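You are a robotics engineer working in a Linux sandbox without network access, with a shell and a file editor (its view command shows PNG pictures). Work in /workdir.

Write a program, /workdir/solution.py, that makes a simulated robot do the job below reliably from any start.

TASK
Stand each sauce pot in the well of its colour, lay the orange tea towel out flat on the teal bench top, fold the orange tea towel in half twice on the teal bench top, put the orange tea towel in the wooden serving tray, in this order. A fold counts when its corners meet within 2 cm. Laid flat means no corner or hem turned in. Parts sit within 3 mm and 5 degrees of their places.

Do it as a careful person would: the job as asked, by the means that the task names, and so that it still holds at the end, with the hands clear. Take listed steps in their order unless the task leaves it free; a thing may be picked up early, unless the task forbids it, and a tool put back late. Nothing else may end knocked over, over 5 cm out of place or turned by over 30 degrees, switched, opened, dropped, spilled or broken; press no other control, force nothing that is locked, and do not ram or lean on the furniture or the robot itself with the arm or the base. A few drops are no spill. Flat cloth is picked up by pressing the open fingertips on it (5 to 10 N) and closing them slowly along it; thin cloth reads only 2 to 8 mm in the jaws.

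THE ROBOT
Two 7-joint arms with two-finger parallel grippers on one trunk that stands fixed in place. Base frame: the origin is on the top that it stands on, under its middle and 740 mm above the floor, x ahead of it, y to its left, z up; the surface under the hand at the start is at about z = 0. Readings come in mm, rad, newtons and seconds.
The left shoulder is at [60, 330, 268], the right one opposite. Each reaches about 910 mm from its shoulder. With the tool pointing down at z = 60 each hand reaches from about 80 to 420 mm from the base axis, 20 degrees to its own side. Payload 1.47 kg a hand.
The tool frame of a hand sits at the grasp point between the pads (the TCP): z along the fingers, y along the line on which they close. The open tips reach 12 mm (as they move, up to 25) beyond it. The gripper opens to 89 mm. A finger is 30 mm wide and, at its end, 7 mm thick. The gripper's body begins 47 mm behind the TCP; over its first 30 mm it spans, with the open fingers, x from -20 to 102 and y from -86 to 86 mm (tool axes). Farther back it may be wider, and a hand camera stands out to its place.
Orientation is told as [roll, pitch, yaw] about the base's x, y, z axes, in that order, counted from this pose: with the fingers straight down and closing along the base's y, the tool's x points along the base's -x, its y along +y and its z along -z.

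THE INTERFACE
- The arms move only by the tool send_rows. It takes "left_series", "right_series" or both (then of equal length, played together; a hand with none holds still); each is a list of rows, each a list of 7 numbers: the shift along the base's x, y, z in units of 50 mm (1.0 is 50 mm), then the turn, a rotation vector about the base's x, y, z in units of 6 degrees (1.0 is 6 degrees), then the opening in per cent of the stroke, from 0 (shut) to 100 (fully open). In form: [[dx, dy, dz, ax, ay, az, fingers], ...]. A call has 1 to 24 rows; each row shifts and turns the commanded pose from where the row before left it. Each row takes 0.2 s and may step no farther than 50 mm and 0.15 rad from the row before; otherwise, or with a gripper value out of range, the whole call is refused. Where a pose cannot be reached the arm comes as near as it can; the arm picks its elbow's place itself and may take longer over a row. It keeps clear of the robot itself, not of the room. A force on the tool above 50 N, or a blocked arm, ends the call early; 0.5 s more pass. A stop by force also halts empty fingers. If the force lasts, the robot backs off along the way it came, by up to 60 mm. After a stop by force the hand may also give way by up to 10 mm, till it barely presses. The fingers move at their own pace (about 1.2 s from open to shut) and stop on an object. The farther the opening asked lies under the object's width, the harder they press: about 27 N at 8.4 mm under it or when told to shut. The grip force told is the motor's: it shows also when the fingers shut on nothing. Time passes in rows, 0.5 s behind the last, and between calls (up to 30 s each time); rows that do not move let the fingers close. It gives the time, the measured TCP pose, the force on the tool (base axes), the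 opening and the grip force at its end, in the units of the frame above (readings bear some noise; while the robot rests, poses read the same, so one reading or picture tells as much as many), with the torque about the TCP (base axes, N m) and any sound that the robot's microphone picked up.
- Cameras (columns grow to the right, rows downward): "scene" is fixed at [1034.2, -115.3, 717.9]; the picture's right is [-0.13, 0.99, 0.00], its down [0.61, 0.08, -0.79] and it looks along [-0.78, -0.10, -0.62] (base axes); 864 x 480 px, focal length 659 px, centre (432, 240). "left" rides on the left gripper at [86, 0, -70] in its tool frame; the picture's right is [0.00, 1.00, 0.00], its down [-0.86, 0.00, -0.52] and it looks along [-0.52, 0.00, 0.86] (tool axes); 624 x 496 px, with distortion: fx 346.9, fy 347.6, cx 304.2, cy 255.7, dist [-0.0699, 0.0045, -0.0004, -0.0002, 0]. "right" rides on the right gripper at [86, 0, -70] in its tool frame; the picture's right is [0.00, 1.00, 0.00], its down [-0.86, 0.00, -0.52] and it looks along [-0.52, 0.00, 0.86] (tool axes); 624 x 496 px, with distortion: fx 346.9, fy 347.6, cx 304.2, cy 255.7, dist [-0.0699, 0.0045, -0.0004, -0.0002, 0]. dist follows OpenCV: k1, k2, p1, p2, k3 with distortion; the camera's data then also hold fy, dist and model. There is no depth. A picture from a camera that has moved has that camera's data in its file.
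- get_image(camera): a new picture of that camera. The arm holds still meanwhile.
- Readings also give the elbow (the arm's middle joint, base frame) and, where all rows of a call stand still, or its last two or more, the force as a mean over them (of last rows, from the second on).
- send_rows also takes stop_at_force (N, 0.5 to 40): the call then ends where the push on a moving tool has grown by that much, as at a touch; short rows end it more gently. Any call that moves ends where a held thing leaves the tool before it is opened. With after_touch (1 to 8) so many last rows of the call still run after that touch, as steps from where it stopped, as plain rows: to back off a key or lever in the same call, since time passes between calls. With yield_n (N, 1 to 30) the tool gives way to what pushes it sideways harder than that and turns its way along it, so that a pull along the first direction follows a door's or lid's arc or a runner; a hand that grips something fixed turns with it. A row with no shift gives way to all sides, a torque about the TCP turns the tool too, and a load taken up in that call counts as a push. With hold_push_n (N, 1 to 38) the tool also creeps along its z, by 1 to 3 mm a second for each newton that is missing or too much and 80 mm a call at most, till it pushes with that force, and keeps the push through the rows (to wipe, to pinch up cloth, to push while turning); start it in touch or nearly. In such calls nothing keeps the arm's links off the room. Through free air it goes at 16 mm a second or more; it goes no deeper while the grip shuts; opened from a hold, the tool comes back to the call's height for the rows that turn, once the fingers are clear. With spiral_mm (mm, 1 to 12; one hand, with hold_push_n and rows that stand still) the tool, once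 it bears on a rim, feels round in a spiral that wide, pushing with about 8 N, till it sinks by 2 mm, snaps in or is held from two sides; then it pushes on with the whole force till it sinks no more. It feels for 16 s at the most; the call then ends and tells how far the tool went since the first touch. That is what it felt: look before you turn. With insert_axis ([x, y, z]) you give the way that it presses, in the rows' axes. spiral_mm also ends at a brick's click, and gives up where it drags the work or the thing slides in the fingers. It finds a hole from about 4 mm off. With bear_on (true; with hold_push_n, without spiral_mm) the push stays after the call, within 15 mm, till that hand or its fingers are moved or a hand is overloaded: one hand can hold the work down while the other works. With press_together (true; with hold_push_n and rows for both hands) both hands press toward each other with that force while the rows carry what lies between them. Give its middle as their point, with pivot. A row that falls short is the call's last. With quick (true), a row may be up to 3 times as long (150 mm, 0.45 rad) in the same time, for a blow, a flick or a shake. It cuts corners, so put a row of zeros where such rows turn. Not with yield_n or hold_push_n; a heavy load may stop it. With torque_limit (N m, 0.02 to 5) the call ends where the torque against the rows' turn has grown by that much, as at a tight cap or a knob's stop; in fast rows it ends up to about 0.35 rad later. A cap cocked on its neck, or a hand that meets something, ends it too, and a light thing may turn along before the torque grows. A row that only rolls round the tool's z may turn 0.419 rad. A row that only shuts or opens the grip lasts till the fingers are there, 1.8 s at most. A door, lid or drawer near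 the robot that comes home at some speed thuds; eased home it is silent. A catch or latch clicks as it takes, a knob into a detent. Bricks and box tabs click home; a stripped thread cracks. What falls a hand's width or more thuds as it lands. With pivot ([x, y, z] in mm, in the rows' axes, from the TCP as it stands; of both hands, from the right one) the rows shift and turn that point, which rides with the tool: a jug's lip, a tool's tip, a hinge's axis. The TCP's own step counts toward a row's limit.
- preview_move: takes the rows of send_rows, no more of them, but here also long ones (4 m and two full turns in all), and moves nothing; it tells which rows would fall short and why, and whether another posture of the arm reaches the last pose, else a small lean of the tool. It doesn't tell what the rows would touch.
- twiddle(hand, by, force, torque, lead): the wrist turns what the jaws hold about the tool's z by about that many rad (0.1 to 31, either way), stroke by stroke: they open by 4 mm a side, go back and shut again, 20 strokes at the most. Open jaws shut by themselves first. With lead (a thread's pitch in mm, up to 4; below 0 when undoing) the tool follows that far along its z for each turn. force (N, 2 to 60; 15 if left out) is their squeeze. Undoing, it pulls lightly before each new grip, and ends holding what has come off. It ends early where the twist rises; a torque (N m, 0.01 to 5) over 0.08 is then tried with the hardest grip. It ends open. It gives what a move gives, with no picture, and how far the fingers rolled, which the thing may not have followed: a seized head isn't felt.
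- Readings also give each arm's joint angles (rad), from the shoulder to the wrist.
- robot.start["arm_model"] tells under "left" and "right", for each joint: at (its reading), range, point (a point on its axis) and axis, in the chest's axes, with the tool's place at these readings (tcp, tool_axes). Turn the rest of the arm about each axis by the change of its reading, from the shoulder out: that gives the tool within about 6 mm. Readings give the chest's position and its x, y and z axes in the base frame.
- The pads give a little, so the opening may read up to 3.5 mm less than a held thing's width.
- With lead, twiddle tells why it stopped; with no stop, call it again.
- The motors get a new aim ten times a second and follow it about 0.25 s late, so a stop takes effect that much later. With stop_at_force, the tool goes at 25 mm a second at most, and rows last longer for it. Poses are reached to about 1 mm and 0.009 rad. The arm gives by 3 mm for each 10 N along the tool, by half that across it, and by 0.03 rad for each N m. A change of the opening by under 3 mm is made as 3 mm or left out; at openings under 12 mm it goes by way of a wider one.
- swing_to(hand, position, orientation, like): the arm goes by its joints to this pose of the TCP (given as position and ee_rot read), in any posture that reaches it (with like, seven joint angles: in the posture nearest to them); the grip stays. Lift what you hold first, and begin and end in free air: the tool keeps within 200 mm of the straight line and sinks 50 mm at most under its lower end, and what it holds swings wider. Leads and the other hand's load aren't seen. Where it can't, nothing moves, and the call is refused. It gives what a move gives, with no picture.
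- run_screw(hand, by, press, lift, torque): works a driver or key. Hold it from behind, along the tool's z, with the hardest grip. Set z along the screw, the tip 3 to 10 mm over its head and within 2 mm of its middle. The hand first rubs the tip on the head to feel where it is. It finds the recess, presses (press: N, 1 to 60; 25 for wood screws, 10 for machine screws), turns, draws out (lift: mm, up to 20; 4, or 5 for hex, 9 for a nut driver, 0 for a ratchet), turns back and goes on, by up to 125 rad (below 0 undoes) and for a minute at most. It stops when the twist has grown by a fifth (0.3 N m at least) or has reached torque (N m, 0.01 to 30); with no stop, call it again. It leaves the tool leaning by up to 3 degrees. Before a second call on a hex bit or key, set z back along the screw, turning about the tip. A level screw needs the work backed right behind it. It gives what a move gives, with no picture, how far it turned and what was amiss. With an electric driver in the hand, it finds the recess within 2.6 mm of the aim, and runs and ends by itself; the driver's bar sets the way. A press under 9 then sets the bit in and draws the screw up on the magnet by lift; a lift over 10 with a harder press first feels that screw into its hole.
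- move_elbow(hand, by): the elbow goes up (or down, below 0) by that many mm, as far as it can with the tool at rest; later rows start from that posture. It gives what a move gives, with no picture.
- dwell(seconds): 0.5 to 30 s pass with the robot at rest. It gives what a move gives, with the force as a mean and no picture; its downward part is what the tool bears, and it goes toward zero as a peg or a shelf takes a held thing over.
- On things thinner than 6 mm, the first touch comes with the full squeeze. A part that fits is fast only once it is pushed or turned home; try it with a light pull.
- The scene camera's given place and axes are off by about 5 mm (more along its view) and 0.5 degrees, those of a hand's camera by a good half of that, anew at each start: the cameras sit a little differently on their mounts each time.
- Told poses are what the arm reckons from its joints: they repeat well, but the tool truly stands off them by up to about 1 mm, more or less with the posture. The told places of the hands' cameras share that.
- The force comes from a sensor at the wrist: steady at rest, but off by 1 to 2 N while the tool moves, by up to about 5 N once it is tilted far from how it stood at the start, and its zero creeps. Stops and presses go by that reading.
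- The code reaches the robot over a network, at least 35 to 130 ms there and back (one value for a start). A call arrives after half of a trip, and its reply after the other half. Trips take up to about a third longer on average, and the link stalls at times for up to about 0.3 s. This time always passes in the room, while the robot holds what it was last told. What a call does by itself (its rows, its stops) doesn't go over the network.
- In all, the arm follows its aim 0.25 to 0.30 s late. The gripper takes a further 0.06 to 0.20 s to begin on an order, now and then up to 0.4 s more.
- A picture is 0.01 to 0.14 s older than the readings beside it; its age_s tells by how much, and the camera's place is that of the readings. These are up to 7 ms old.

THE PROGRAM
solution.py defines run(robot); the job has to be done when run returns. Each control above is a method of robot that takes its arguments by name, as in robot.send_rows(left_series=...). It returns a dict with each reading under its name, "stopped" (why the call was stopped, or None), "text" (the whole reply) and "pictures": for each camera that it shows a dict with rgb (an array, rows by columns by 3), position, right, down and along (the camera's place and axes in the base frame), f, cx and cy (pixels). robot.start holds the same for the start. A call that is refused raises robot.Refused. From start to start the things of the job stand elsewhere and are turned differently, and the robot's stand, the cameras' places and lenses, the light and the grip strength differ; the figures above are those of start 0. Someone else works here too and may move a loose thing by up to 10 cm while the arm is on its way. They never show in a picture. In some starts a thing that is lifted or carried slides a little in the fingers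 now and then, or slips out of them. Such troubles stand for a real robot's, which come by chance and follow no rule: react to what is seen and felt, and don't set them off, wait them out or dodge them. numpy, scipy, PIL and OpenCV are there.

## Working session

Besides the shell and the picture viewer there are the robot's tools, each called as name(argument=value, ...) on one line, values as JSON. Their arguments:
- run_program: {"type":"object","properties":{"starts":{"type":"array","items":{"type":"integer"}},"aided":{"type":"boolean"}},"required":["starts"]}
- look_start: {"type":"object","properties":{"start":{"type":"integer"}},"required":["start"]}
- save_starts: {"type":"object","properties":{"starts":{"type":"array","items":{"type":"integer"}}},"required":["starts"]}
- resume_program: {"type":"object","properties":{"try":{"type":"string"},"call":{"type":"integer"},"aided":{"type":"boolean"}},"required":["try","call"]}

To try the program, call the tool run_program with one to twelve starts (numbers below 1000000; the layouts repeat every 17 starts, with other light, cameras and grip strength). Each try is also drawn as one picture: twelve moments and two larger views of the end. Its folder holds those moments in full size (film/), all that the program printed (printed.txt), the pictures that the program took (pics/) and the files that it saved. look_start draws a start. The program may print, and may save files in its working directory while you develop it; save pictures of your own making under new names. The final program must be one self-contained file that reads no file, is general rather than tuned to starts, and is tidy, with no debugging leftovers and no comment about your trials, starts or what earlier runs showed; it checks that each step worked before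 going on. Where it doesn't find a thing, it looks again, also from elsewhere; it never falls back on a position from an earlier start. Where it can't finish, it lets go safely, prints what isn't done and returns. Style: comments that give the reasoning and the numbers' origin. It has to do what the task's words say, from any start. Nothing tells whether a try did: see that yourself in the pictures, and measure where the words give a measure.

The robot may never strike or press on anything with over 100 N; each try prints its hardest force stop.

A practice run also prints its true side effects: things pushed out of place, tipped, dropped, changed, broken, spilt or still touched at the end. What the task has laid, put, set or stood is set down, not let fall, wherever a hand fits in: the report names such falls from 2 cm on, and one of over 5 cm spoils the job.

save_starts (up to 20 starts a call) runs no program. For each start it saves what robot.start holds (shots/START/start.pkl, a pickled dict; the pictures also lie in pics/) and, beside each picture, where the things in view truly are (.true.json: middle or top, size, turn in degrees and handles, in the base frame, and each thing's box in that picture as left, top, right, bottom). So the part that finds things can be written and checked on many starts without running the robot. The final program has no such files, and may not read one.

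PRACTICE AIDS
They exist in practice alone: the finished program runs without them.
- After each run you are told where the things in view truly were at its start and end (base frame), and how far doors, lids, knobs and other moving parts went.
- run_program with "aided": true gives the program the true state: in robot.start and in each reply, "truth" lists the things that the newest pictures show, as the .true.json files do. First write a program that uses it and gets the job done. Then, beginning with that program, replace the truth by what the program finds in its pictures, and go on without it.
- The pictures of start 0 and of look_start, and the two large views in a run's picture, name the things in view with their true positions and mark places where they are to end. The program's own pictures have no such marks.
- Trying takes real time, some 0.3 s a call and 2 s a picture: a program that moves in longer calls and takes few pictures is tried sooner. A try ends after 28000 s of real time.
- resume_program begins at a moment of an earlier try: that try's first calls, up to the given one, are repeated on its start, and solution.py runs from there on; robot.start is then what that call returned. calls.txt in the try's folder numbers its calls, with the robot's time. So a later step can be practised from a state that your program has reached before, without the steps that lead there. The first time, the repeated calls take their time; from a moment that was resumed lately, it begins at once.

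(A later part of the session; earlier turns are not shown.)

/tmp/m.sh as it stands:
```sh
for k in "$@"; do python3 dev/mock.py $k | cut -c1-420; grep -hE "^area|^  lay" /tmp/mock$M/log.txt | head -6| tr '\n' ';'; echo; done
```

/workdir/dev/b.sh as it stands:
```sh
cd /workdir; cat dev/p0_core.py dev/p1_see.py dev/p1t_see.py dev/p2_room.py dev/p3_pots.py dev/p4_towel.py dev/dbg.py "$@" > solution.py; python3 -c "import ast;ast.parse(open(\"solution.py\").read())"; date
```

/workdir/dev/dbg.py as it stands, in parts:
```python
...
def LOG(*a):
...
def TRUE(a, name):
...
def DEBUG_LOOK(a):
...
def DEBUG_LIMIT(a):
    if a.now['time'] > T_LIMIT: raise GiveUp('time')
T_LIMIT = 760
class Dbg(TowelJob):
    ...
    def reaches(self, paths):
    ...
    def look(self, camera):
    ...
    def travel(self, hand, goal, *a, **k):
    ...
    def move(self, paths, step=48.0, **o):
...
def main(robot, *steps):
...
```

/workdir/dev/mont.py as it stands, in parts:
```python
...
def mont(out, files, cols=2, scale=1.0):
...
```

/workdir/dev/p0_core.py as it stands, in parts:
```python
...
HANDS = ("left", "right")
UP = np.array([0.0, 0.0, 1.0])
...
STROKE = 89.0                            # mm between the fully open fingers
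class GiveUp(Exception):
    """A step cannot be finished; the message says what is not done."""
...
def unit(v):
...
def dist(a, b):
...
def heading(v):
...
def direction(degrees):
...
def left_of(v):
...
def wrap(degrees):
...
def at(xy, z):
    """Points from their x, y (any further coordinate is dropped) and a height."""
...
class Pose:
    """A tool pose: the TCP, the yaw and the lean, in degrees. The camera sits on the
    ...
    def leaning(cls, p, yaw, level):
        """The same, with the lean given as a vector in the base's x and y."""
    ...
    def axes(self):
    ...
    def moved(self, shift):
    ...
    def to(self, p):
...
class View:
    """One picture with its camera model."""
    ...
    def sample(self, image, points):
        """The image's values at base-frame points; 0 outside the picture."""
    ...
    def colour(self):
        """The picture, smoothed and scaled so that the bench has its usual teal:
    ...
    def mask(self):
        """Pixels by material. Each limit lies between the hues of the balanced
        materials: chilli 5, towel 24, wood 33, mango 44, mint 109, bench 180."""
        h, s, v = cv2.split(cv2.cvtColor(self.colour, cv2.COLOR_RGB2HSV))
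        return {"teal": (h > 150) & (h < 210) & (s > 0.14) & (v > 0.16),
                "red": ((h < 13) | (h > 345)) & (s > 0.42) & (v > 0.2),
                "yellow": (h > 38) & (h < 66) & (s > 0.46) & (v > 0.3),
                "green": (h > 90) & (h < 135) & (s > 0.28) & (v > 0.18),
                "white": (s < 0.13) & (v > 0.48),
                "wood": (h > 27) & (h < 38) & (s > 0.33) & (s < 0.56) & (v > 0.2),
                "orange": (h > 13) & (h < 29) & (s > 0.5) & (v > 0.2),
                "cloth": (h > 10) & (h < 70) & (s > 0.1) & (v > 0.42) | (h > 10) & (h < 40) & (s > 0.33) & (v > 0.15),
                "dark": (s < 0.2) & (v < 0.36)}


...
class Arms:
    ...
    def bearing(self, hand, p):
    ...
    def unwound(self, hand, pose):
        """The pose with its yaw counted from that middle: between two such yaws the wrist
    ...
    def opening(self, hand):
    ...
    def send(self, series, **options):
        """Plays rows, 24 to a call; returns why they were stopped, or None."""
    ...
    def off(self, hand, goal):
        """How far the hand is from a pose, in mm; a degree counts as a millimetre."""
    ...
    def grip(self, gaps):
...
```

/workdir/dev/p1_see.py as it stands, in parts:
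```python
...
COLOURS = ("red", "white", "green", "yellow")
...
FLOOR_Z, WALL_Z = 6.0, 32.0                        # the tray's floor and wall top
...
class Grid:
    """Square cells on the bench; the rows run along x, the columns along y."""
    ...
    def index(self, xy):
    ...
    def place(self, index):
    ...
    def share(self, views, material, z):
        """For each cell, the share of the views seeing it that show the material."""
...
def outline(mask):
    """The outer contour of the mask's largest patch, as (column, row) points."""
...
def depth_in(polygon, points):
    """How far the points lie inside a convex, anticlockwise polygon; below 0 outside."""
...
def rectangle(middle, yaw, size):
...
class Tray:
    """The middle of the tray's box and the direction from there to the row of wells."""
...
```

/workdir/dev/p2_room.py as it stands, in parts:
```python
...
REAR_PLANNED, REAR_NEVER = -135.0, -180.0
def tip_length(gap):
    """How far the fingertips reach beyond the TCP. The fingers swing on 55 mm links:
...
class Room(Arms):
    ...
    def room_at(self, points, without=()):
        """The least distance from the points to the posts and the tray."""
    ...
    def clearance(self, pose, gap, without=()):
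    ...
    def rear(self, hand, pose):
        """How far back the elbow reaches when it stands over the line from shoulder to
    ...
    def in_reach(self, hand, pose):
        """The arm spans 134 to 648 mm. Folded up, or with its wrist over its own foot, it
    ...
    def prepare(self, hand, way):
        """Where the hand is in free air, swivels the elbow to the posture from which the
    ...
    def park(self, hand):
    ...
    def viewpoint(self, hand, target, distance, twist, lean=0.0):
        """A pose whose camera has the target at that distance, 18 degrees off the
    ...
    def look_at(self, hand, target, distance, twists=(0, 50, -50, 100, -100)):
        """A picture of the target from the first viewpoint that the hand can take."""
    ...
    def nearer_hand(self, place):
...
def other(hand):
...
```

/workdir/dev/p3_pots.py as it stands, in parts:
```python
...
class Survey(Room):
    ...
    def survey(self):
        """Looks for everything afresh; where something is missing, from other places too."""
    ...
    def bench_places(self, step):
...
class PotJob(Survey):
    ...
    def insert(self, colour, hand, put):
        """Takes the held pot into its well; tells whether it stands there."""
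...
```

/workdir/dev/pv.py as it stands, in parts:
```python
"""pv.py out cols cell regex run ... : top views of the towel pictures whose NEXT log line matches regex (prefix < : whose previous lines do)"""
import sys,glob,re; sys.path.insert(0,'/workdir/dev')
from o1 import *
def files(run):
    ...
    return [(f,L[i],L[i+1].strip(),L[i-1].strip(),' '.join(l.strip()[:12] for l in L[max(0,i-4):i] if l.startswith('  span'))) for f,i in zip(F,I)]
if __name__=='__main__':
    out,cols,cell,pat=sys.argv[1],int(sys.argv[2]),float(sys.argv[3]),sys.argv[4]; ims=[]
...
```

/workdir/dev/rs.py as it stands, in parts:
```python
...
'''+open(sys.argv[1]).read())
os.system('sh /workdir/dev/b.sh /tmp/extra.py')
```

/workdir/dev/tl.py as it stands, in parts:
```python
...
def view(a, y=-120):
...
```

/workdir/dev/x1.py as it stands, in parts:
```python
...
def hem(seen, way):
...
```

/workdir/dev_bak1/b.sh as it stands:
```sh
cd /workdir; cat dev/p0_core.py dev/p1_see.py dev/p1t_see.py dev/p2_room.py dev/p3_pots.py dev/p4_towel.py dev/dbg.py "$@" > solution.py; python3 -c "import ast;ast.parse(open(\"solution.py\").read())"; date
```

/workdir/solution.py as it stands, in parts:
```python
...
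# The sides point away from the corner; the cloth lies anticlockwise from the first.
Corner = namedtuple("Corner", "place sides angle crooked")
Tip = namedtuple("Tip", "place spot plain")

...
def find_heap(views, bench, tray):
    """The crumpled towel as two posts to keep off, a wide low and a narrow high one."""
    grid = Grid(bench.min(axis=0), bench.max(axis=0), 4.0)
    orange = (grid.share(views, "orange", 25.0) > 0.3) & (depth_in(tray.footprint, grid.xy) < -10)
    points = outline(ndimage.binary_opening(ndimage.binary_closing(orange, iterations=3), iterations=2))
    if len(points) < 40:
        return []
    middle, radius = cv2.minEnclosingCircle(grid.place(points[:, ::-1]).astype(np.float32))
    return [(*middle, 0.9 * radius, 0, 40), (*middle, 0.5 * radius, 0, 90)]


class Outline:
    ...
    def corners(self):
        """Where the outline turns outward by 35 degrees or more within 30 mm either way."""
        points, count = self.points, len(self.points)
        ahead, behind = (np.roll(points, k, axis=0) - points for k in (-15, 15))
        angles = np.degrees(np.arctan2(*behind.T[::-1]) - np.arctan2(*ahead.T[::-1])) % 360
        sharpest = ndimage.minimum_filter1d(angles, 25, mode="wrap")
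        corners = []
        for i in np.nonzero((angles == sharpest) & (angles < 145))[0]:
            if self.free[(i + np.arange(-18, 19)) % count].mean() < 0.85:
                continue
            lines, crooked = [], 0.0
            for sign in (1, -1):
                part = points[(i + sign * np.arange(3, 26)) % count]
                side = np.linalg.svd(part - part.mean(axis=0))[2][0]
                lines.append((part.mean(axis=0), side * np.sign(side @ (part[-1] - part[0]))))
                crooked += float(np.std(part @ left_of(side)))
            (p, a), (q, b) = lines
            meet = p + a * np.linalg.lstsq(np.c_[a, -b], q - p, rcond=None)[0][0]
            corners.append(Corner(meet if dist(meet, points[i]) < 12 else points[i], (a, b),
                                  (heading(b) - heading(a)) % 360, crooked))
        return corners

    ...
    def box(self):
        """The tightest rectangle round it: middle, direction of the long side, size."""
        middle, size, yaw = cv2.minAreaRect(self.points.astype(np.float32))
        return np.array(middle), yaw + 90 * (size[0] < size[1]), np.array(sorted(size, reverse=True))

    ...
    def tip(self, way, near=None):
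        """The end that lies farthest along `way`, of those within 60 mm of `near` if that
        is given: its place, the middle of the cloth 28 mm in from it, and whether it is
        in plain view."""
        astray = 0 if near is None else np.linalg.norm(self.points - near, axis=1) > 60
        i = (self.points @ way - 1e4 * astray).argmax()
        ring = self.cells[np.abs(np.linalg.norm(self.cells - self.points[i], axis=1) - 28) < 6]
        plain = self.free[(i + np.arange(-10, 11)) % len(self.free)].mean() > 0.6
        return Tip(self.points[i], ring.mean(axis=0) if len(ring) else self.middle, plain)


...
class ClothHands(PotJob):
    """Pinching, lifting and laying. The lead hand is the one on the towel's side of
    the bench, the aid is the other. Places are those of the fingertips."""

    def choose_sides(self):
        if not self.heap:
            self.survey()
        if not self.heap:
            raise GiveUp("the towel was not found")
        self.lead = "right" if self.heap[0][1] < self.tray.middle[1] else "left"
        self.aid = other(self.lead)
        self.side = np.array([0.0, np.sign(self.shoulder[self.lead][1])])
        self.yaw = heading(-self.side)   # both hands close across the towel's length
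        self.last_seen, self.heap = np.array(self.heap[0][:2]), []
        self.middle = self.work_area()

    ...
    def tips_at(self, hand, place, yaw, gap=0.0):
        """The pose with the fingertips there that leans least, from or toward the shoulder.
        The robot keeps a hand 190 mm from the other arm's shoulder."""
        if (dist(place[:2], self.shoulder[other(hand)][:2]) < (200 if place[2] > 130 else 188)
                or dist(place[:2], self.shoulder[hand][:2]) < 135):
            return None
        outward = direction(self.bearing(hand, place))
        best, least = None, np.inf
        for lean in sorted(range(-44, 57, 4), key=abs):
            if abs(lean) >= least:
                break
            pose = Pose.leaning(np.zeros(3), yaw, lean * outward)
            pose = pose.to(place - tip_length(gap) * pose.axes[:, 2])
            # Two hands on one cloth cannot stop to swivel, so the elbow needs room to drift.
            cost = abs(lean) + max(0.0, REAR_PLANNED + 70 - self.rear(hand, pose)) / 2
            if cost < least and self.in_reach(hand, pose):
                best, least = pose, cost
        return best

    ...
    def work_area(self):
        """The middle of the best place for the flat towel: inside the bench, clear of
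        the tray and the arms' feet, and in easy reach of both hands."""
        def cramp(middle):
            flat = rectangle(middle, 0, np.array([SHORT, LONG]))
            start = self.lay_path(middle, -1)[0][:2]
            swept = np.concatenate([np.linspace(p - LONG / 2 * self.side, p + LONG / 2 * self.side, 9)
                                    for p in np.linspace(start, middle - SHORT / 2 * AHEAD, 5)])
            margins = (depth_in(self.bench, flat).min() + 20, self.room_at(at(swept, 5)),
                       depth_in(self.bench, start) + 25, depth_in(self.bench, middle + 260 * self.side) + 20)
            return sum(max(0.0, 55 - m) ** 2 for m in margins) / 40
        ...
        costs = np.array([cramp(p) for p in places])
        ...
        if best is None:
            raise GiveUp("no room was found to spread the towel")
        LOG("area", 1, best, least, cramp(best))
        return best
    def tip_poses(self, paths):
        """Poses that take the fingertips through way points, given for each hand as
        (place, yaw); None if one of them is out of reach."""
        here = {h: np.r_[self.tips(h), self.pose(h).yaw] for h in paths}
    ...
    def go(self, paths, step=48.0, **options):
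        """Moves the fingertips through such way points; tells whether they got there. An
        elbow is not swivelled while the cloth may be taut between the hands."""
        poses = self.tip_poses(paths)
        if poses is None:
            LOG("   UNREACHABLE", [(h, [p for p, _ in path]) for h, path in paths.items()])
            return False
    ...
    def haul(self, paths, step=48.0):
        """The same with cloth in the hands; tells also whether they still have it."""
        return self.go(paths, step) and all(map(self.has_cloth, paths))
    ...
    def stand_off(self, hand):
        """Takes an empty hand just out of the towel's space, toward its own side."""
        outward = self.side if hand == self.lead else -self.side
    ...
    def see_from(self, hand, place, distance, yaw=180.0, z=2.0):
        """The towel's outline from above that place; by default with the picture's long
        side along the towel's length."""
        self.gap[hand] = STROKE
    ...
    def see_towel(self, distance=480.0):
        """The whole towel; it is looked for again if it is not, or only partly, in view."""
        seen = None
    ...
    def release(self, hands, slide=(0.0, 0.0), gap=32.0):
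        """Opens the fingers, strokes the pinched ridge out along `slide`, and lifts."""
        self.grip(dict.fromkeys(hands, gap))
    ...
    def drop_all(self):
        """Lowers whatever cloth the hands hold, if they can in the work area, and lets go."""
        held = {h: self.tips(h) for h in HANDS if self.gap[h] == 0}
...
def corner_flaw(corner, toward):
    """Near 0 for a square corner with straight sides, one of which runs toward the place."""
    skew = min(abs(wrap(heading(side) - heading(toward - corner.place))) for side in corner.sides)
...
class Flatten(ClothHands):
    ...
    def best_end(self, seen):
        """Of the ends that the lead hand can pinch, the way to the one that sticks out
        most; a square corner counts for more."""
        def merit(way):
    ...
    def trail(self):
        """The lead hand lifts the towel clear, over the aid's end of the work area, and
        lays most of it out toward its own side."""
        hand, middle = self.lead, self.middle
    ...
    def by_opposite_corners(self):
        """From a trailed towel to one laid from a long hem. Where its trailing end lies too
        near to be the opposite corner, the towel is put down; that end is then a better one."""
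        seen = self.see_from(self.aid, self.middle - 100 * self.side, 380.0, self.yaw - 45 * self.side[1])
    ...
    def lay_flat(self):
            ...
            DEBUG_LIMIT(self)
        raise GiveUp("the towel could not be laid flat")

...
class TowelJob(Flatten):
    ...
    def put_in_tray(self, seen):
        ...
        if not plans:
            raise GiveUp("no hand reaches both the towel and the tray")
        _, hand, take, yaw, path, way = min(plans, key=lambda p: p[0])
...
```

```bash
cd /workdir; mkdir -p old; cp dev/p*.py old/; python3 - <<'E'
import re
s=open('dev/p0_core.py').read()
a=s.index('                "cloth": (h > 10)'); b=s.index('\n',a)
s=s[:a]+'                "cloth": (self.colour[..., 0] > self.colour[..., 1] - 0.04) & (v > 0.25) & ~dark,'+s[b:]
s=s.replace('''                "dark": (s < 0.2) & (v < 0.36)}''','''                "dark": dark}''')
s=s.replace('''        return {"teal": (h > 150)''','''        dark = (s < 0.2) & (v < 0.36)
        return {"teal": (h > 150)''')
open('dev/p0_core.py','w').write(s)
E
cat > dev/p1t_see.py <<'E'


# --------------------------------------------------------- finding the towel

# Measured in pictures of the towel lying flat: its sides, and how far inside a long and
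# a short hem a pale stripe runs.
LONG, SHORT = 400.0, 280.0
STRIPE_IN = (20.0, 40.0)

# The sides point away from the corner; the cloth lies anticlockwise from the first.
Corner = namedtuple("Corner", "place sides angle crooked")
Tip = namedtuple("Tip", "place spot plain")


def disc(radius):
    return cv2.getStructuringElement(cv2.MORPH_ELLIPSE, (2 * radius + 1,) * 2)


def line_through(points):
    """A point on the best line, and its direction from the first point to the last."""
    way = np.linalg.svd(points - points.mean(axis=0))[2][0]
    return points.mean(axis=0), way * np.sign(way @ (points[-1] - points[0]))


def crossing(p, a, q, b):
    return p + a * np.linalg.lstsq(np.c_[a, -b], q - p, rcond=None)[0][0]


def find_heap(views, bench, tray):
    """The crumpled towel as two posts to keep off, a wide low and a narrow high one."""
    grid = Grid(bench.min(axis=0), bench.max(axis=0), 4.0)
    orange = (grid.share(views, "orange", 25.0) > 0.3) & (depth_in(tray.footprint, grid.xy) < -10)
    points = outline(ndimage.binary_opening(ndimage.binary_closing(orange, iterations=3), iterations=2))
    if len(points) < 40:
        return []
    middle, radius = cv2.minEnclosingCircle(grid.place(points[:, ::-1]).astype(np.float32))
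    return [(*middle, 0.9 * radius, 0, 40), (*middle, 0.5 * radius, 0, 90)]


class Outline:
    """The towel's outline on the level z, within the polygon `region`, from one picture:
    a point every 2 mm, anticlockwise. `free` tells where bare bench shows just outside
    it, so that it is the cloth's edge there and not that of something hiding the cloth.
    Wood is close to the towel's colour: all that `tray` hides is left out, and without a
    tray to leave out, the towel is taken to lie on wood and only its orange counts."""

    def __init__(self, view, region, tray, z=2.0):
        self.view, self.z = view, z
        grid = Grid(region.min(axis=0), region.max(axis=0), 1.5)
        allowed = depth_in(region, grid.xy) > 0
        if tray is not None:
            foot, eye = tray.footprint, view.origin
            tops = eye[:2] + (foot - eye[:2]) * (eye[2] - z) / (eye[2] - WALL_Z)
            allowed &= depth_in(cv2.convexHull(np.r_[foot, tops].astype(np.float32))[:, 0], grid.xy) < -6
        orange, cloth = (((view.sample(view.mask[m], at(grid.xy, z)) > 0.5) & allowed).astype(np.uint8)
                         for m in ("orange", "cloth"))
        orange = cv2.morphologyEx(orange, cv2.MORPH_OPEN, np.ones((2, 2), np.uint8)) & orange
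        mask = cv2.morphologyEx(orange, cv2.MORPH_CLOSE, disc(6))
        if tray is not None:
            # The pale stripes count only beside orange: the arms have nearly their colour.
            mask = cv2.morphologyEx(mask | cloth & cv2.dilate(orange, disc(9)), cv2.MORPH_CLOSE, disc(2))
        border = outline(cv2.morphologyEx(mask, cv2.MORPH_OPEN, disc(2)))
        self.found = len(border) > 60
        if not self.found:
            return
        self.cells = grid.xy[cv2.fillPoly(np.zeros_like(mask), [border], 1) > 0]
        self.share = len(self.cells) * grid.cell ** 2 / (LONG * SHORT)   # of the flat towel's area
        self.middle = self.cells.mean(axis=0)
        points = ndimage.gaussian_filter1d(grid.place(border[:, ::-1]), 1.0, axis=0, mode="wrap")
        if cv2.contourArea(points.astype(np.float32), oriented=True) < 0:
            points = points[::-1]
        run = np.cumsum(np.linalg.norm(points - np.roll(points, 1, axis=0), axis=1))
        even = np.arange(0.0, run[-1], 2.0)
        points = np.stack([np.interp(even, run, c, period=run[-1]) for c in points.T], axis=1)
        along = np.roll(points, -2, axis=0) - np.roll(points, 2, axis=0)
        self.outward = -left_of(along) / np.maximum(np.linalg.norm(along, axis=1, keepdims=True), 1e-6)
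        self.points = points + grid.cell / 2 * self.outward   # the border ran through the cells' middles
        teal = view.sample(view.mask["teal"], at(self.points + 6 * self.outward, z))
        self.free = ndimage.uniform_filter1d(teal, 7, mode="wrap") > 0.35

    def nearest(self, place):
        return int(np.linalg.norm(self.points - place, axis=1).argmin())

    def stretch(self, i, first, last):
        """The outline from `first` to `last` mm past its point i; before it below 0."""
        return self.points[(i + np.linspace(first / 2, last / 2, 24).round().astype(int)) % len(self.points)]

    @cached_property
    def corners(self):
        """Where the outline turns outward by 35 degrees or more within 30 mm either way."""
        points, count = self.points, len(self.points)
        ahead, behind = (np.roll(points, k, axis=0) - points for k in (-15, 15))
        angles = np.degrees(np.arctan2(*behind.T[::-1]) - np.arctan2(*ahead.T[::-1])) % 360
        sharpest = ndimage.minimum_filter1d(angles, 25, mode="wrap")
        corners = []
        for i in np.nonzero((angles == sharpest) & (angles < 145))[0]:
            if self.free[(i + np.arange(-18, 19)) % count].mean() < 0.85:
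                continue
            parts = self.stretch(i, 6, 52), self.stretch(i, -6, -52)
            (p, a), (q, b) = map(line_through, parts)
            meet = crossing(p, a, q, b)
            crooked = float(np.std(parts[0] @ left_of(a)) + np.std(parts[1] @ left_of(b)))
            corners.append(Corner(meet if dist(meet, points[i]) < 12 else points[i], (a, b),
                                  (heading(b) - heading(a)) % 360, crooked))
        return corners

    @cached_property
    def box(self):
        """The tightest rectangle round it: middle, direction of the long side, size."""
        middle, size, yaw = cv2.minAreaRect(self.points.astype(np.float32))
        return np.array(middle), yaw + 90 * (size[0] < size[1]), np.array(sorted(size, reverse=True))

    @cached_property
    def frame(self):
        """That rectangle's corners, anticlockwise; the first two share a long side."""
        return rectangle(*self.box)

    @cached_property
    def spans(self):
        """The cloth's length and its width, each on seven lines spread over the rectangle."""
        middle, yaw, size = self.box
        local = (self.points - middle) @ direction([yaw, yaw + 90]).T
        return np.array([[np.ptp(local[np.abs(local[:, 1 - k] - line) < 2.5, k])
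                          for line in np.linspace(-1, 1, 7) * max(size[1 - k] / 2 - 25, 0)] for k in (0, 1)])

    @cached_property
    def cuts(self):
        """How much of each corner is missing: how far the cloth stays from where its two
        sides would meet. Unlike the rectangle's corner, that holds for skewed cloth too."""
        cuts = []
        for i in map(self.nearest, self.frame):
            meet = crossing(*line_through(self.stretch(i, 35, 110)), *line_through(self.stretch(i, -35, -110)))
            cuts.append(dist(meet, self.points[self.nearest(meet)]))
        return np.array(cuts)

    def hem_share(self, a, b, stripe_in):
        """How much of the outline from a anticlockwise to b is a true hem and not a fold,
        told by the pale stripe that runs `stripe_in` mm inside a hem."""
        i = self.nearest(a)
        part = self.stretch(i, 20, 2 * ((self.nearest(b) - i) % len(self.points)) - 20)
        inside = part[:, None] + np.outer(stripe_in + np.array([-2.5, 0, 2.5]), left_of(unit(b - a)))
        orange = self.view.sample(self.view.mask["orange"], at(inside, self.z))
        return float((orange.min(axis=1) < 0.3).mean())

    def grain(self, place):
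        """The direction of the stripes round that place, up to a multiple of 90 degrees."""
        patch = at(Grid(place - 27, place + 28, 1.5).xy, self.z)
        blue = ndimage.gaussian_filter(self.view.sample(self.view.colour[..., 2], patch), 1.0)
        slope = np.tensordot([1, 1j], np.gradient(blue), 1)
        return float(np.degrees(np.angle((slope ** 4 / (np.abs(slope) ** 2 + 1e-9)).sum()))) / 4

    def tip(self, way, near=None):
        """The end that lies farthest along `way`, of those within 60 mm of `near` if that
        is given: its place, the middle of the cloth 28 mm in from it, and whether it is
        in plain view."""
        astray = 0 if near is None else np.linalg.norm(self.points - near, axis=1) > 60
        i = (self.points @ way - 1e4 * astray).argmax()
        ring = self.cells[np.abs(np.linalg.norm(self.cells - self.points[i], axis=1) - 28) < 6]
        plain = self.free[(i + np.arange(-10, 11)) % len(self.free)].mean() > 0.6
        return Tip(self.points[i], ring.mean(axis=0) if len(ring) else self.middle, plain)

    def still_fits(self, view):
        """Whether a later picture agrees with this outline to 8 mm, as far as it shows it."""
        inner, outer = (at(self.points[self.free] + d * self.outward[self.free], self.z) for d in (-8, 8))
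        cloth, bench = view.mask["orange"], view.mask["teal"]
        agree = view.sample(cloth, inner).sum() + view.sample(bench, outer).sum()
        differ = view.sample(bench, inner).sum() + view.sample(cloth, outer).sum()
        return differ < 0.15 * agree + 5
E
cat > dev/o1.py <<'E'
import sys, json, numpy as np, cv2, time
sys.path.insert(0,'/workdir/dev'); from mont import mont
exec(''.join(open('/workdir/dev/'+f).read() for f in ('p0_core.py','p1_see.py','p1t_see.py')))
BENCH=rectangle(np.array([200.,-100]),0,np.array([700,1400])); FAR=Tray((300,2000),0)
def load(f):
    d=json.load(open(f[:-4]+'.json')); d['rgb']=cv2.imread(f)[:,:,::-1]
    return d
def draw(f, cell=1.3, half=(190,270), bench=BENCH, tray=FAR):
    v=View(load(f)); o=Outline(v,bench,tray); draw.o=o
    mid=o.box[0] if o.found else np.array([350,-300.])
    g=Grid(mid-half,mid+half,cell)
    im=(v.sample(v.colour,at(g.xy,2)).clip(0,1)*255).astype(np.uint8)[:,:,::-1].copy()
    px=lambda p:tuple(int(round(c)) for c in g.index(p)[::-1])
    draw.px=px
    if o.found:
        for p,fr in zip(o.points[::2],o.free[::2]):
            c,r=px(p)
            if 0<=r<im.shape[0] and 0<=c<im.shape[1]: im[r,c]=(0,255,0) if fr else (255,0,255)
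        for c in o.corners:
            for s in c.sides: cv2.line(im,px(c.place),px(c.place+30*s),(255,0,0),1)
            if o.share<.8: cv2.putText(im,'%.0f/%.1f'%(c.angle,c.crooked),px(c.place),0,.35,(255,255,255),1)
        if o.share>=.8:
            for c,u in zip(o.frame,o.cuts): cv2.putText(im,'%.0f'%u,px(c),0,.4,(255,255,255),1)
        cv2.putText(im,'%.2f %s %s'%(o.share,o.box[2].round().astype(int),o.spans.min(1).round().astype(int)),(30,28),0,0.4,(0,255,255),1)
    for x in range(-200,800,100): cv2.putText(im,str(x),(0,int(g.index((x,0))[0])+4),0,.35,(255,255,255),1)
    for y in range(-900,900,100): cv2.putText(im,'|'+str(y),(int(g.index((0,y))[1])-2,im.shape[0]-4),0,.35,(255,255,255),1)
    cv2.putText(im,'/'.join([p for p in f.split('/') if p not in('runs','pics','','workdir')])[:-4],(30,14),0,0.4,(0,255,255),1)
    return im
if __name__=='__main__':
    mont(sys.argv[1],[draw(f,cell=float(sys.argv[3])) for f in sys.argv[4:]],int(sys.argv[2]))
E
cat > /tmp/t1.py <<'E'
import sys,glob,re,os; sys.path.insert(0,'/workdir/dev')
from o1 import *
from pv import files
np.set_printoptions(linewidth=200,suppress=True)
for run in sorted(os.listdir('/workdir/runs')):
    if not (run[:3] in('017','018','019','020','021','027')): continue
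    for f,l,nxt,*_ in files(run):
        m=re.search(r'(\[\[.*?\]\]) ([0-9.]+)\}',l)
        if not m: continue
        C=np.array(json.loads(m.group(1)),float); lo=float(m.group(2))
        if lo>=.85 and ' right ' in l and not nxt.startswith(('corner','end')):
            o=Outline(View(load(f)),BENCH,FAR)
            if o.share<.8: continue
            F=o.frame
            print(f[14:-10],lo,np.linalg.norm((C-np.roll(C,1,0))[:,:2],axis=1).round().astype(int),'|%.2f'%o.share,o.box[2].round(),o.spans.min(1).round(),o.cuts.round(),np.round([o.hem_share(F[k],F[(k+1)%4],STRIPE_IN[k%2]) for k in range(4)],1))
        if nxt.startswith('options ((') :
            o=Outline(View(load(f)),BENCH,FAR); D=np.array(json.loads(re.search(r'\[.*?\]',nxt).group()),float)
            Cc=C[C[:,1].argmax(),:2]; u=unit(Cc-D); n=left_of(u)*np.sign(left_of(u)@(o.middle-D))
            g=lambda p:(o.grain(p)-heading(u)+45)%90-45
            print('   W',f[14:-10],'%.0f %.0f'%(g(D+45*u+45*n),g(D+.55*(Cc-D)+30*n)))
E
export OMP_NUM_THREADS=1; python3 /tmp/t1.py
```

```text
017_start17/pics/441 0.95 [272 376 262 393] |0.93 [403. 271.] [396. 256.] [4. 2. 7. 4.] [0.7 1.  1.  1. ]
017_start17/pics/444 0.95 [272 376 262 393] |0.93 [402. 273.] [395. 255.] [3. 2. 8. 4.] [0.8 1.  1.  1. ]
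017_start17/pics/475 1.0 [273 388 270 386] |0.97 [401. 280.] [395. 272.] [4. 4. 5. 4.] [1. 1. 1. 1.]
   W 017_start18/pics/256 35 35
   W 017_start18/pics/322 -8 27
   W 017_start18/pics/466 3 24
   W 017_start18/pics/529 2 27
   W 017_start20/pics/196 -2 19
   W 017_start20/pics/262 4 25
   W 017_start20/pics/330 3 25
   W 017_start20/pics/395 4 29
   W 017_start20/pics/461 5 17
   W 017_start20/pics/527 13 31
   W 017_start21/pics/376 10 37
   W 017_start21/pics/443 12 29
   W 017_start21/pics/508 18 33
   W 017_start22/pics/191 3 1
017_start22/pics/216 0.9 [274 393 257 366] |0.93 [399. 293.] [369. 262.] [6. 6. 4. 6.] [0.5 0.8 0.9 1. ]
017_start22/pics/219 0.9 [274 393 257 366] |0.93 [403. 295.] [369. 262.] [13.  8.  4.  8.] [0.7 0.8 1.  1. ]
   W 017_start22/pics/329 0 25
   W 017_start22/pics/393 8 33
   W 017_start22/pics/458 7 39
017_start23/pics/261 0.95 [241 378 236 395] |0.92 [396. 274.] [387. 255.] [4. 0. 4. 1.] [0.8 1.  1.  1. ]
017_start23/pics/265 0.95 [241 378 236 395] |0.91 [398. 273.] [387. 255.] [2. 1. 4. 2.] [0.8 1.  1.  1. ]
017_start23/pics/296 0.98 [255 395 242 389] |0.94 [400. 274.] [391. 261.] [9. 4. 3. 2.] [1.  1.  0.5 1. ]
017_start23/pics/320 0.94 [261 395 217 374] |0.92 [400. 275.] [381. 239.] [10.  4.  3.  3.] [1.  1.  0.7 1. ]
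017_start23/pics/351 0.96 [240 384 233 395] |0.90 [399. 266.] [392. 248.] [0. 2. 3. 7.] [0.4 1.  1.  1. ]
017_start23/pics/354 0.96 [240 384 233 395] |0.90 [399. 265.] [392. 249.] [1. 1. 4. 8.] [0.4 1.  1.  1. ]
017_start23/pics/385 0.9 [209 395 206 387] |0.88 [400. 256.] [392. 242.] [4. 4. 3. 7.] [0.2 1.  0.3 1. ]
017_start24/pics/293 0.95 [273 367 257 393] |0.94 [402. 286.] [386. 264.] [18. 14.  2.  4.] [0.9 1.  1.  1. ]
017_start24/pics/325 0.98 [242 380 256 390] |0.96 [404. 278.] [392. 264.] [ 2. 13.  2.  6.] [1.  1.  0.6 1. ]
017_start24/pics/358 0.94 [237 381 255 381] |0.92 [405. 275.] [392. 254.] [ 2. 14.  4.  6.] [1.  1.  0.2 1. ]
   W 017_start24/pics/436 13 17
   W 017_start25/pics/267 7 9
017_start25/pics/291 0.86 [167 383 273 360] |0.83 [398. 271.] [314. 208.] [ 4.  9. 21.  5.] [0.8 1.  1.  1. ]
017_start25/pics/294 0.86 [167 383 273 360] |0.83 [398. 271.] [346. 208.] [ 3. 12. 19.  5.] [0.8 0.9 1.  1. ]
017_start25/pics/326 0.91 [242 393 234 378] |0.89 [404. 261.] [383. 250.] [ 2.  1. 11.  4.] [0.2 1.  0.9 1. ]
017_start25/pics/357 0.87 [210 376 229 395] |0.84 [399. 250.] [394. 229.] [0. 3. 6. 2.] [0.6 1.  1.  1. ]
017_start25/pics/360 0.87 [210 376 229 395] |0.84 [400. 250.] [395. 227.] [ 1.  4. 13.  4.] [0.6 1.  1.  1. ]
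   W 017_start25/pics/400 -4 -3
017_start25/pics/458 0.97 [252 371 239 372] |0.96 [402. 283.] [391. 262.] [19.  6.  4.  2.] [1.  1.  0.8 1. ]
017_start25/pics/490 0.97 [243 361 236 372] |0.95 [403. 281.] [392. 250.] [20.  5.  6.  3.] [1.  1.  0.8 1. ]
017_start25/pics/522 0.95 [251 351 237 371] |0.94 [401. 284.] [381. 251.] [18.  6.  9.  3.] [1.  1.  0.9 1. ]
017_start25/pics/555 0.96 [255 361 209 365] |0.95 [407. 279.] [392. 237.] [20.  9.  9.  1.] [0.9 1.  1.  1. ]
   W 017_start29/pics/304 8 17
017_start29/pics/328 0.89 [242 373 241 388] |0.89 [404. 274.] [365. 248.] [2. 1. 2. 5.] [0.8 0.9 1.  1. ]
017_start29/pics/331 0.89 [242 373 241 388] |0.91 [411. 281.] [370. 255.] [4. 1. 3. 4.] [0.5 0.9 1.  1. ]
017_start29/pics/396 0.85 [269 381 173 374] |0.87 [393. 294.] [ 64. 234.] [ 4.  8.  1. 16.] [0.3 1.  0.8 0.8]
017_start29/pics/399 0.85 [269 381 173 374] |0.87 [391. 293.] [337. 234.] [13. 12.  1. 14.] [0.3 1.  0.8 0.8]
   W 017_start29/pics/442 1 26
   W 017_start29/pics/532 0 23
   W 017_start30/pics/227 15 25
   W 017_start30/pics/295 7 22
   W 017_start30/pics/491 5 29
018_start23/pics/299 0.98 [255 395 242 389] |0.94 [401. 276.] [391. 261.] [9. 3. 3. 1.] [1.  1.  0.6 1. ]
018_start23/pics/300 1.0 [272 397 275 392] |0.94 [400. 276.] [392. 263.] [9. 4. 4. 2.] [1.  1.  0.5 1. ]
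018_start23/pics/314 1.0 [275 395 277 398] |0.96 [400. 277.] [392. 269.] [5. 4. 5. 3.] [1.  1.  0.9 1. ]
019_start24/pics/328 0.98 [242 380 256 390] |0.96 [404. 278.] [394. 264.] [ 2. 13.  2.  6.] [1.  1.  0.6 1. ]
019_start24/pics/329 1.0 [274 381 258 391] |0.96 [404. 279.] [393. 263.] [ 3. 15.  2.  6.] [1.  1.  0.6 1. ]
019_start24/pics/343 1.0 [275 377 260 396] |0.98 [404. 280.] [395. 275.] [ 2. 14.  2. 10.] [1. 1. 1. 1.]
020_start24/pics/329 0.98 [242 380 256 390] |0.96 [404. 278.] [392. 264.] [ 1. 14.  3.  6.] [1.  1.  0.7 1. ]
020_start24/pics/351 0.99 [271 370 252 391] |0.97 [405. 280.] [395. 270.] [ 3. 14.  2.  7.] [1.  1.  0.9 1. ]
020_start24/pics/359 1.0 [271 380 259 392] |0.96 [402. 281.] [386. 263.] [ 2. 13.  3.  8.] [1.  1.  0.9 1. ]
021_start24/pics/329 0.98 [242 380 256 390] |0.96 [404. 278.] [392. 264.] [ 1. 14.  3.  6.] [1.  1.  0.7 1. ]
021_start24/pics/330 1.0 [273 381 257 391] |0.96 [404. 279.] [393. 263.] [ 3. 14.  3.  7.] [1.  1.  0.6 1. ]
021_start24/pics/403 1.0 [270 384 263 395] |0.97 [410. 294.] [329. 220.] [29.  4.  1.  1.] [1.  0.9 0.7 0.9]
027_start17/pics/528 0.91 [249 374 254 389] |0.86 [409. 246.] [393. 240.] [1. 1. 1. 1.] [0.6 1.  1.  1. ]
027_start17/pics/531 0.91 [249 374 254 389] |0.86 [408. 246.] [393. 240.] [1. 2. 0. 1.] [0.6 1.  1.  1. ]
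027_start17/pics/548 0.92 [266 374 255 388] |0.90 [402. 276.] [395. 249.] [ 1. 14. 14.  1.] [0.4 1.  1.  1. ]
027_start17/pics/565 0.93 [266 375 253 387] |0.94 [486. 277.] [397.  47.] [1. 5. 5. 2.] [0.5 0.9 1.  1. ]
027_start17/pics/588 0.89 [194 374 241 384] |0.88 [406. 255.] [396. 231.] [ 1.  0. 19.  4.] [0.3 1.  0.9 1. ]
```

```bash
cd /workdir; cat > dev/p4_towel.py <<'E'


# ------------------------------------------------------------ handling cloth

AHEAD = np.array([1.0, 0.0])
PINCH_GAP = 40.0
# A pinch leaves a lasting kink in an edge that it takes along. So a hem is pinched a
# whole gap inside, and three finger half-widths from its end.
HEM_IN, END_IN = 40.0, 45.0


class ClothHands(PotJob):
    """Pinching, lifting and laying. The lead hand is the one on the towel's side of
    the bench, the aid is the other. Places are those of the fingertips."""

    def choose_sides(self):
        if not self.heap:
            self.survey()
        if not self.heap:
            raise GiveUp("the towel was not found")
        self.lead = "right" if self.heap[0][1] < self.tray.middle[1] else "left"
        self.aid = other(self.lead)
        self.side = np.array([0.0, np.sign(self.shoulder[self.lead][1])])
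        self.yaw = heading(-self.side)   # both hands close across the towel's length
        self.last_seen, self.heap = np.array(self.heap[0][:2]), []
        self.middle = self.work_area()

    def tips(self, hand):
        pose = self.pose(hand)
        return pose.p + tip_length(self.opening(hand)) * pose.axes[:, 2]

    def tips_allowed(self, hand, place):
        """The robot keeps a hand 190 mm from the other arm's shoulder, and off its own foot."""
        return (dist(place[:2], self.shoulder[other(hand)][:2]) > (200 if place[2] > 130 else 188)
                and dist(place[:2], self.shoulder[hand][:2]) > 135)

    def tips_at(self, hand, place, yaw, gap=0.0):
        """The pose with the fingertips there that leans least, from or toward the shoulder."""
        if not self.tips_allowed(hand, place):
            return None
        outward = direction(self.bearing(hand, place))
        best, least = None, np.inf
        for lean in sorted(range(-44, 57, 4), key=abs):
            if abs(lean) >= least:
                break
            pose = Pose.leaning(np.zeros(3), yaw, lean * outward)
            pose = pose.to(place - tip_length(gap) * pose.axes[:, 2])
            # Two hands on one cloth cannot stop to swivel, so the elbow needs room to drift.
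            cost = abs(lean) + max(0.0, REAR_PLANNED + 70 - self.rear(hand, pose)) / 2
            if cost < least and self.in_reach(hand, pose):
                best, least = pose, cost
        return best

    def pinch_pose(self, hand, place, yaw, gap=PINCH_GAP, roll=0.0):
        """The hand just over the cloth, in reach also 65 mm higher. It may lean a little,
        but only about the line on which it closes, so that both tips press alike."""
        for lean in (0, -7, 7, -14, 14, -21, 21) if self.tips_allowed(hand, at(place, 0)) else ():
            pose = Pose(np.zeros(3), yaw, (lean, roll))
            pose = pose.to(at(place, 10) - tip_length(gap) * pose.axes[:, 2])
            if self.in_reach(hand, pose) and self.in_reach(hand, pose.moved(65 * UP)) and self.clearance(pose, gap) > 3:
                return pose
        return None

    def either_way(self, hand, place, yaw, gap=PINCH_GAP):
        """The same for a pinch on its own, where a half turn of the hand makes no difference."""
        poses = filter(None, (self.pinch_pose(hand, place, yaw + turn, gap) for turn in (0, 180)))
        return min(poses, key=lambda p: abs(p.lean[0]), default=None)

    @staticmethod
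    def lay_path(middle, way, short=0.0):
        """Where the line between the hands goes to lay the towel round `middle`; `way` is 1
        for a drag away from the robot and -1 for one toward it. The cloth hangs 220 mm, and
        its lower hem lands tucked under unless it is then dragged on for some 50 mm. The
        path ends 42 mm up, before the hem in the hands touches. It may be cut `short`."""
        end = middle + way * (SHORT / 2 - HEM_IN - 20) * AHEAD
        start = end - way * (270 - short) * AHEAD
        return [at(start, 275), at(start, 240), at(end, 42)]

    def work_area(self):
        """The middle of the best place for the flat towel: inside the bench, clear of
        the tray and the arms' feet, and in easy reach of both hands."""
        def cramp(middle):
            flat = rectangle(middle, 0, np.array([SHORT, LONG]))
            start = middle + 160 * AHEAD
            swept = np.concatenate([np.linspace(p - LONG / 2 * self.side, p + LONG / 2 * self.side, 9)
                                    for p in np.linspace(start, middle - SHORT / 2 * AHEAD, 5)])
            margins = (depth_in(self.bench, flat).min() + 20, self.room_at(at(swept, 5)),
                       depth_in(self.bench, start) + 25, depth_in(self.bench, middle + 260 * self.side) + 20)
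            return sum(max(0.0, 55 - m) ** 2 for m in margins) / 40

        def strain(middle):
            points = [at(middle + x * AHEAD, z) for x, z in ((180, 260), (-130, 5), (-145, 260), (140, 5))]
            goals = [(hand, point + at(s * self.side, 0)) for point in points
                     for hand, s in ((self.aid, -170), (self.lead, 155), (self.lead, 250))]
            goals += [(hand, at(middle + s * self.side + x * AHEAD, z)) for x in (-110, 110) for z in (5, 70)
                      for hand, s in ((self.aid, -160), (self.lead, 160))]
            goals += [(self.lead, at(middle + x * AHEAD, 5)) for x in (-70, 70)]
            poses = [self.tips_at(hand, place, self.yaw) for hand, place in goals]
            return sum(60 if p is None else np.linalg.norm(p.lean) / (4 if p.p[2] < 150 else 8) for p in poses)

        places = [p for p in self.bench_places(15.0) if p[0] > 280 and -30 < p @ self.side < 520
                  and depth_in(self.bench, p) > SHORT / 2]
        costs = np.array([cramp(p) for p in places])
        best, least = None, np.inf
        for k in np.argsort(costs):
            if costs[k] >= least:
                break
            total = costs[k] + strain(places[k])
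            best, least = (places[k], total) if total < least else (best, least)
        if best is None:
            raise GiveUp("no room was found to spread the towel")
        LOG("area", 1, best, least, cramp(best))
        return best

    def tip_poses(self, paths):
        """Poses that take the fingertips through way points, given for each hand as
        (place, yaw); None if one of them is out of reach."""
        here = {h: np.r_[self.tips(h), self.pose(h).yaw] for h in paths}
        poses = {h: [] for h in paths}
        for goals in zip(*paths.values()):
            there = {h: np.r_[p, self.unwound(h, Pose(p, yaw)).yaw] for h, (p, yaw) in zip(paths, goals)}
            # The lean that keeps a pose in reach changes along the way.
            count = int(max(dist(here[h], there[h]) for h in paths) / 70) + 1
            for h in paths:
                poses[h] += [self.tips_at(h, x[:3], x[3], self.gap[h]) for x in np.linspace(here[h], there[h], count + 1)[1:]]
            here = there
        return poses if all(map(all, poses.values())) else None

    def go(self, paths, step=48.0, **options):
        """Moves the fingertips through such way points; tells whether they got there. An
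        elbow is not swivelled while the cloth may be taut between the hands."""
        poses = self.tip_poses(paths)
        if poses is None:
            LOG("   UNREACHABLE", [(h, [p for p, _ in path]) for h, path in paths.items()])
            return False
        for hand in poses:
            if not self.has_cloth(other(hand)):
                self.prepare(hand, poses[hand])
        return not self.move(poses, step, **options) and all(self.off(h, poses[h][-1]) < 15 for h in poses)

    def haul(self, paths, step=48.0):
        """The same with cloth in the hands; tells also whether they still have it."""
        return self.go(paths, step) and all(map(self.has_cloth, paths))

    def shifted(self, hands, *steps):
        """Way points for these hands alike, from (shift along the bench, height) pairs."""
        return {h: [(at(self.tips(h)[:2] + shift, z), self.pose(h).yaw) for shift, z in steps] for h in hands}

    def lift(self, hands, z, step=30.0):
        return self.go({h: [(at(self.tips(h), max(z, self.tips(h)[2])), self.pose(h).yaw)] for h in hands}, step)

    def has_cloth(self, hand):
        return self.gap[hand] == 0 and self.opening(hand) > 1.2   # one layer reads 2.5 mm

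    def stand_off(self, hand):
        """Takes an empty hand just out of the towel's space, toward its own side."""
        outward = self.side if hand == self.lead else -self.side
        place = at((420, self.last_seen[1]) + 370 * outward, 230)
        if (self.tips(hand) - place)[:2] @ outward < -20:
            self.gap[hand] = PINCH_GAP
            goal = self.tips_at(hand, place, self.yaw, PINCH_GAP)
            if goal is None or not self.travel(hand, goal):
                self.park(hand)

    def see_from(self, hand, place, distance, yaw=180.0, z=2.0):
        """The towel's outline from above that place; by default with the picture's long
        side along the towel's length."""
        self.gap[hand] = STROKE
        for turn, lean in itertools.product((0, 20, -20, 45, -45), (0, 12, -12, -24, -36)):
            twist = wrap(yaw + turn - self.bearing(hand, place) - 180)
            pose = self.viewpoint(hand, at(place, z), distance, twist, lean)
            if self.in_reach(hand, pose) and self.clearance(pose, STROKE) > 10 and self.travel(hand, pose):
                return self.outline_now(hand, z)
        self.park(hand)
        return None

    def outline_now(self, hand, z=2.0):
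        seen = Outline(self.look(hand), self.bench, self.tray, z)
        LOG("  pic", "#%d" % self.pics, hand, "t", self.now["time"], seen.found and (seen.share, seen.box, seen.spans.min(1), seen.spans.max(1), seen.cuts, seen.free.mean()), TRUE(self, "towel"))
        return seen if seen.found else None

    def see_towel(self, distance=480.0, z=2.0):
        """The whole towel; it is looked for again if it is not, or only partly, in view."""
        seen = None
        for attempt in range(3):
            self.stand_off(self.aid)
            seen = self.see_from(self.lead, self.last_seen, distance + 30 * attempt, z=z)
            if seen is not None:
                moved, self.last_seen = dist(seen.middle, self.last_seen), seen.middle
                if seen.free.mean() > 0.8 and moved < 70 or moved < 25:
                    return seen
            elif attempt < 2:
                self.survey()
                self.choose_sides()
        if seen is None:
            raise GiveUp("the towel was not found")
        return seen

    def come_down(self, poses, gap, seen=None):
        """Takes the hands to these poses from above. Just before, a look tells whether
        the towel still lies as it was `seen`, since someone may have moved it."""
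        self.gap.update(dict.fromkeys(poses, gap))
        if not all(pose and self.travel(h, pose.moved(65 * UP)) for h, pose in poses.items()):
            LOG("   no come_down", [(h, p and p.p) for h, p in poses.items()])
            return False
        if seen is not None and not seen.still_fits(self.look(list(poses)[-1])):
            LOG("   MOVED")
            return False
        return not self.move(poses, 20.0)

    def rub(self, hands, push, *steps):
        """Presses the tips down with that force, which takes a second, and keeps it through
        the steps. Each step is (shift along the bench, gap at its end, count of rows)."""
        gap = self.gap[list(hands)[0]]
        rows = [[0.0] * 6 + [100 * gap / STROKE]] * 5
        for shift, end, count in steps:
            rows += [[*at(shift, 0) / (50 * count), 0.0, 0.0, 0.0, 100 * g / STROKE]
                     for g in np.linspace(gap, end, count + 1)[1:]]
            gap = end
        self.send(dict.fromkeys(hands, np.array(rows).tolist()), hold_push_n=push)
        self.gap.update(dict.fromkeys(hands, gap))

    def close_on(self, hands, slide=(0.0, 0.0), least=1.2):
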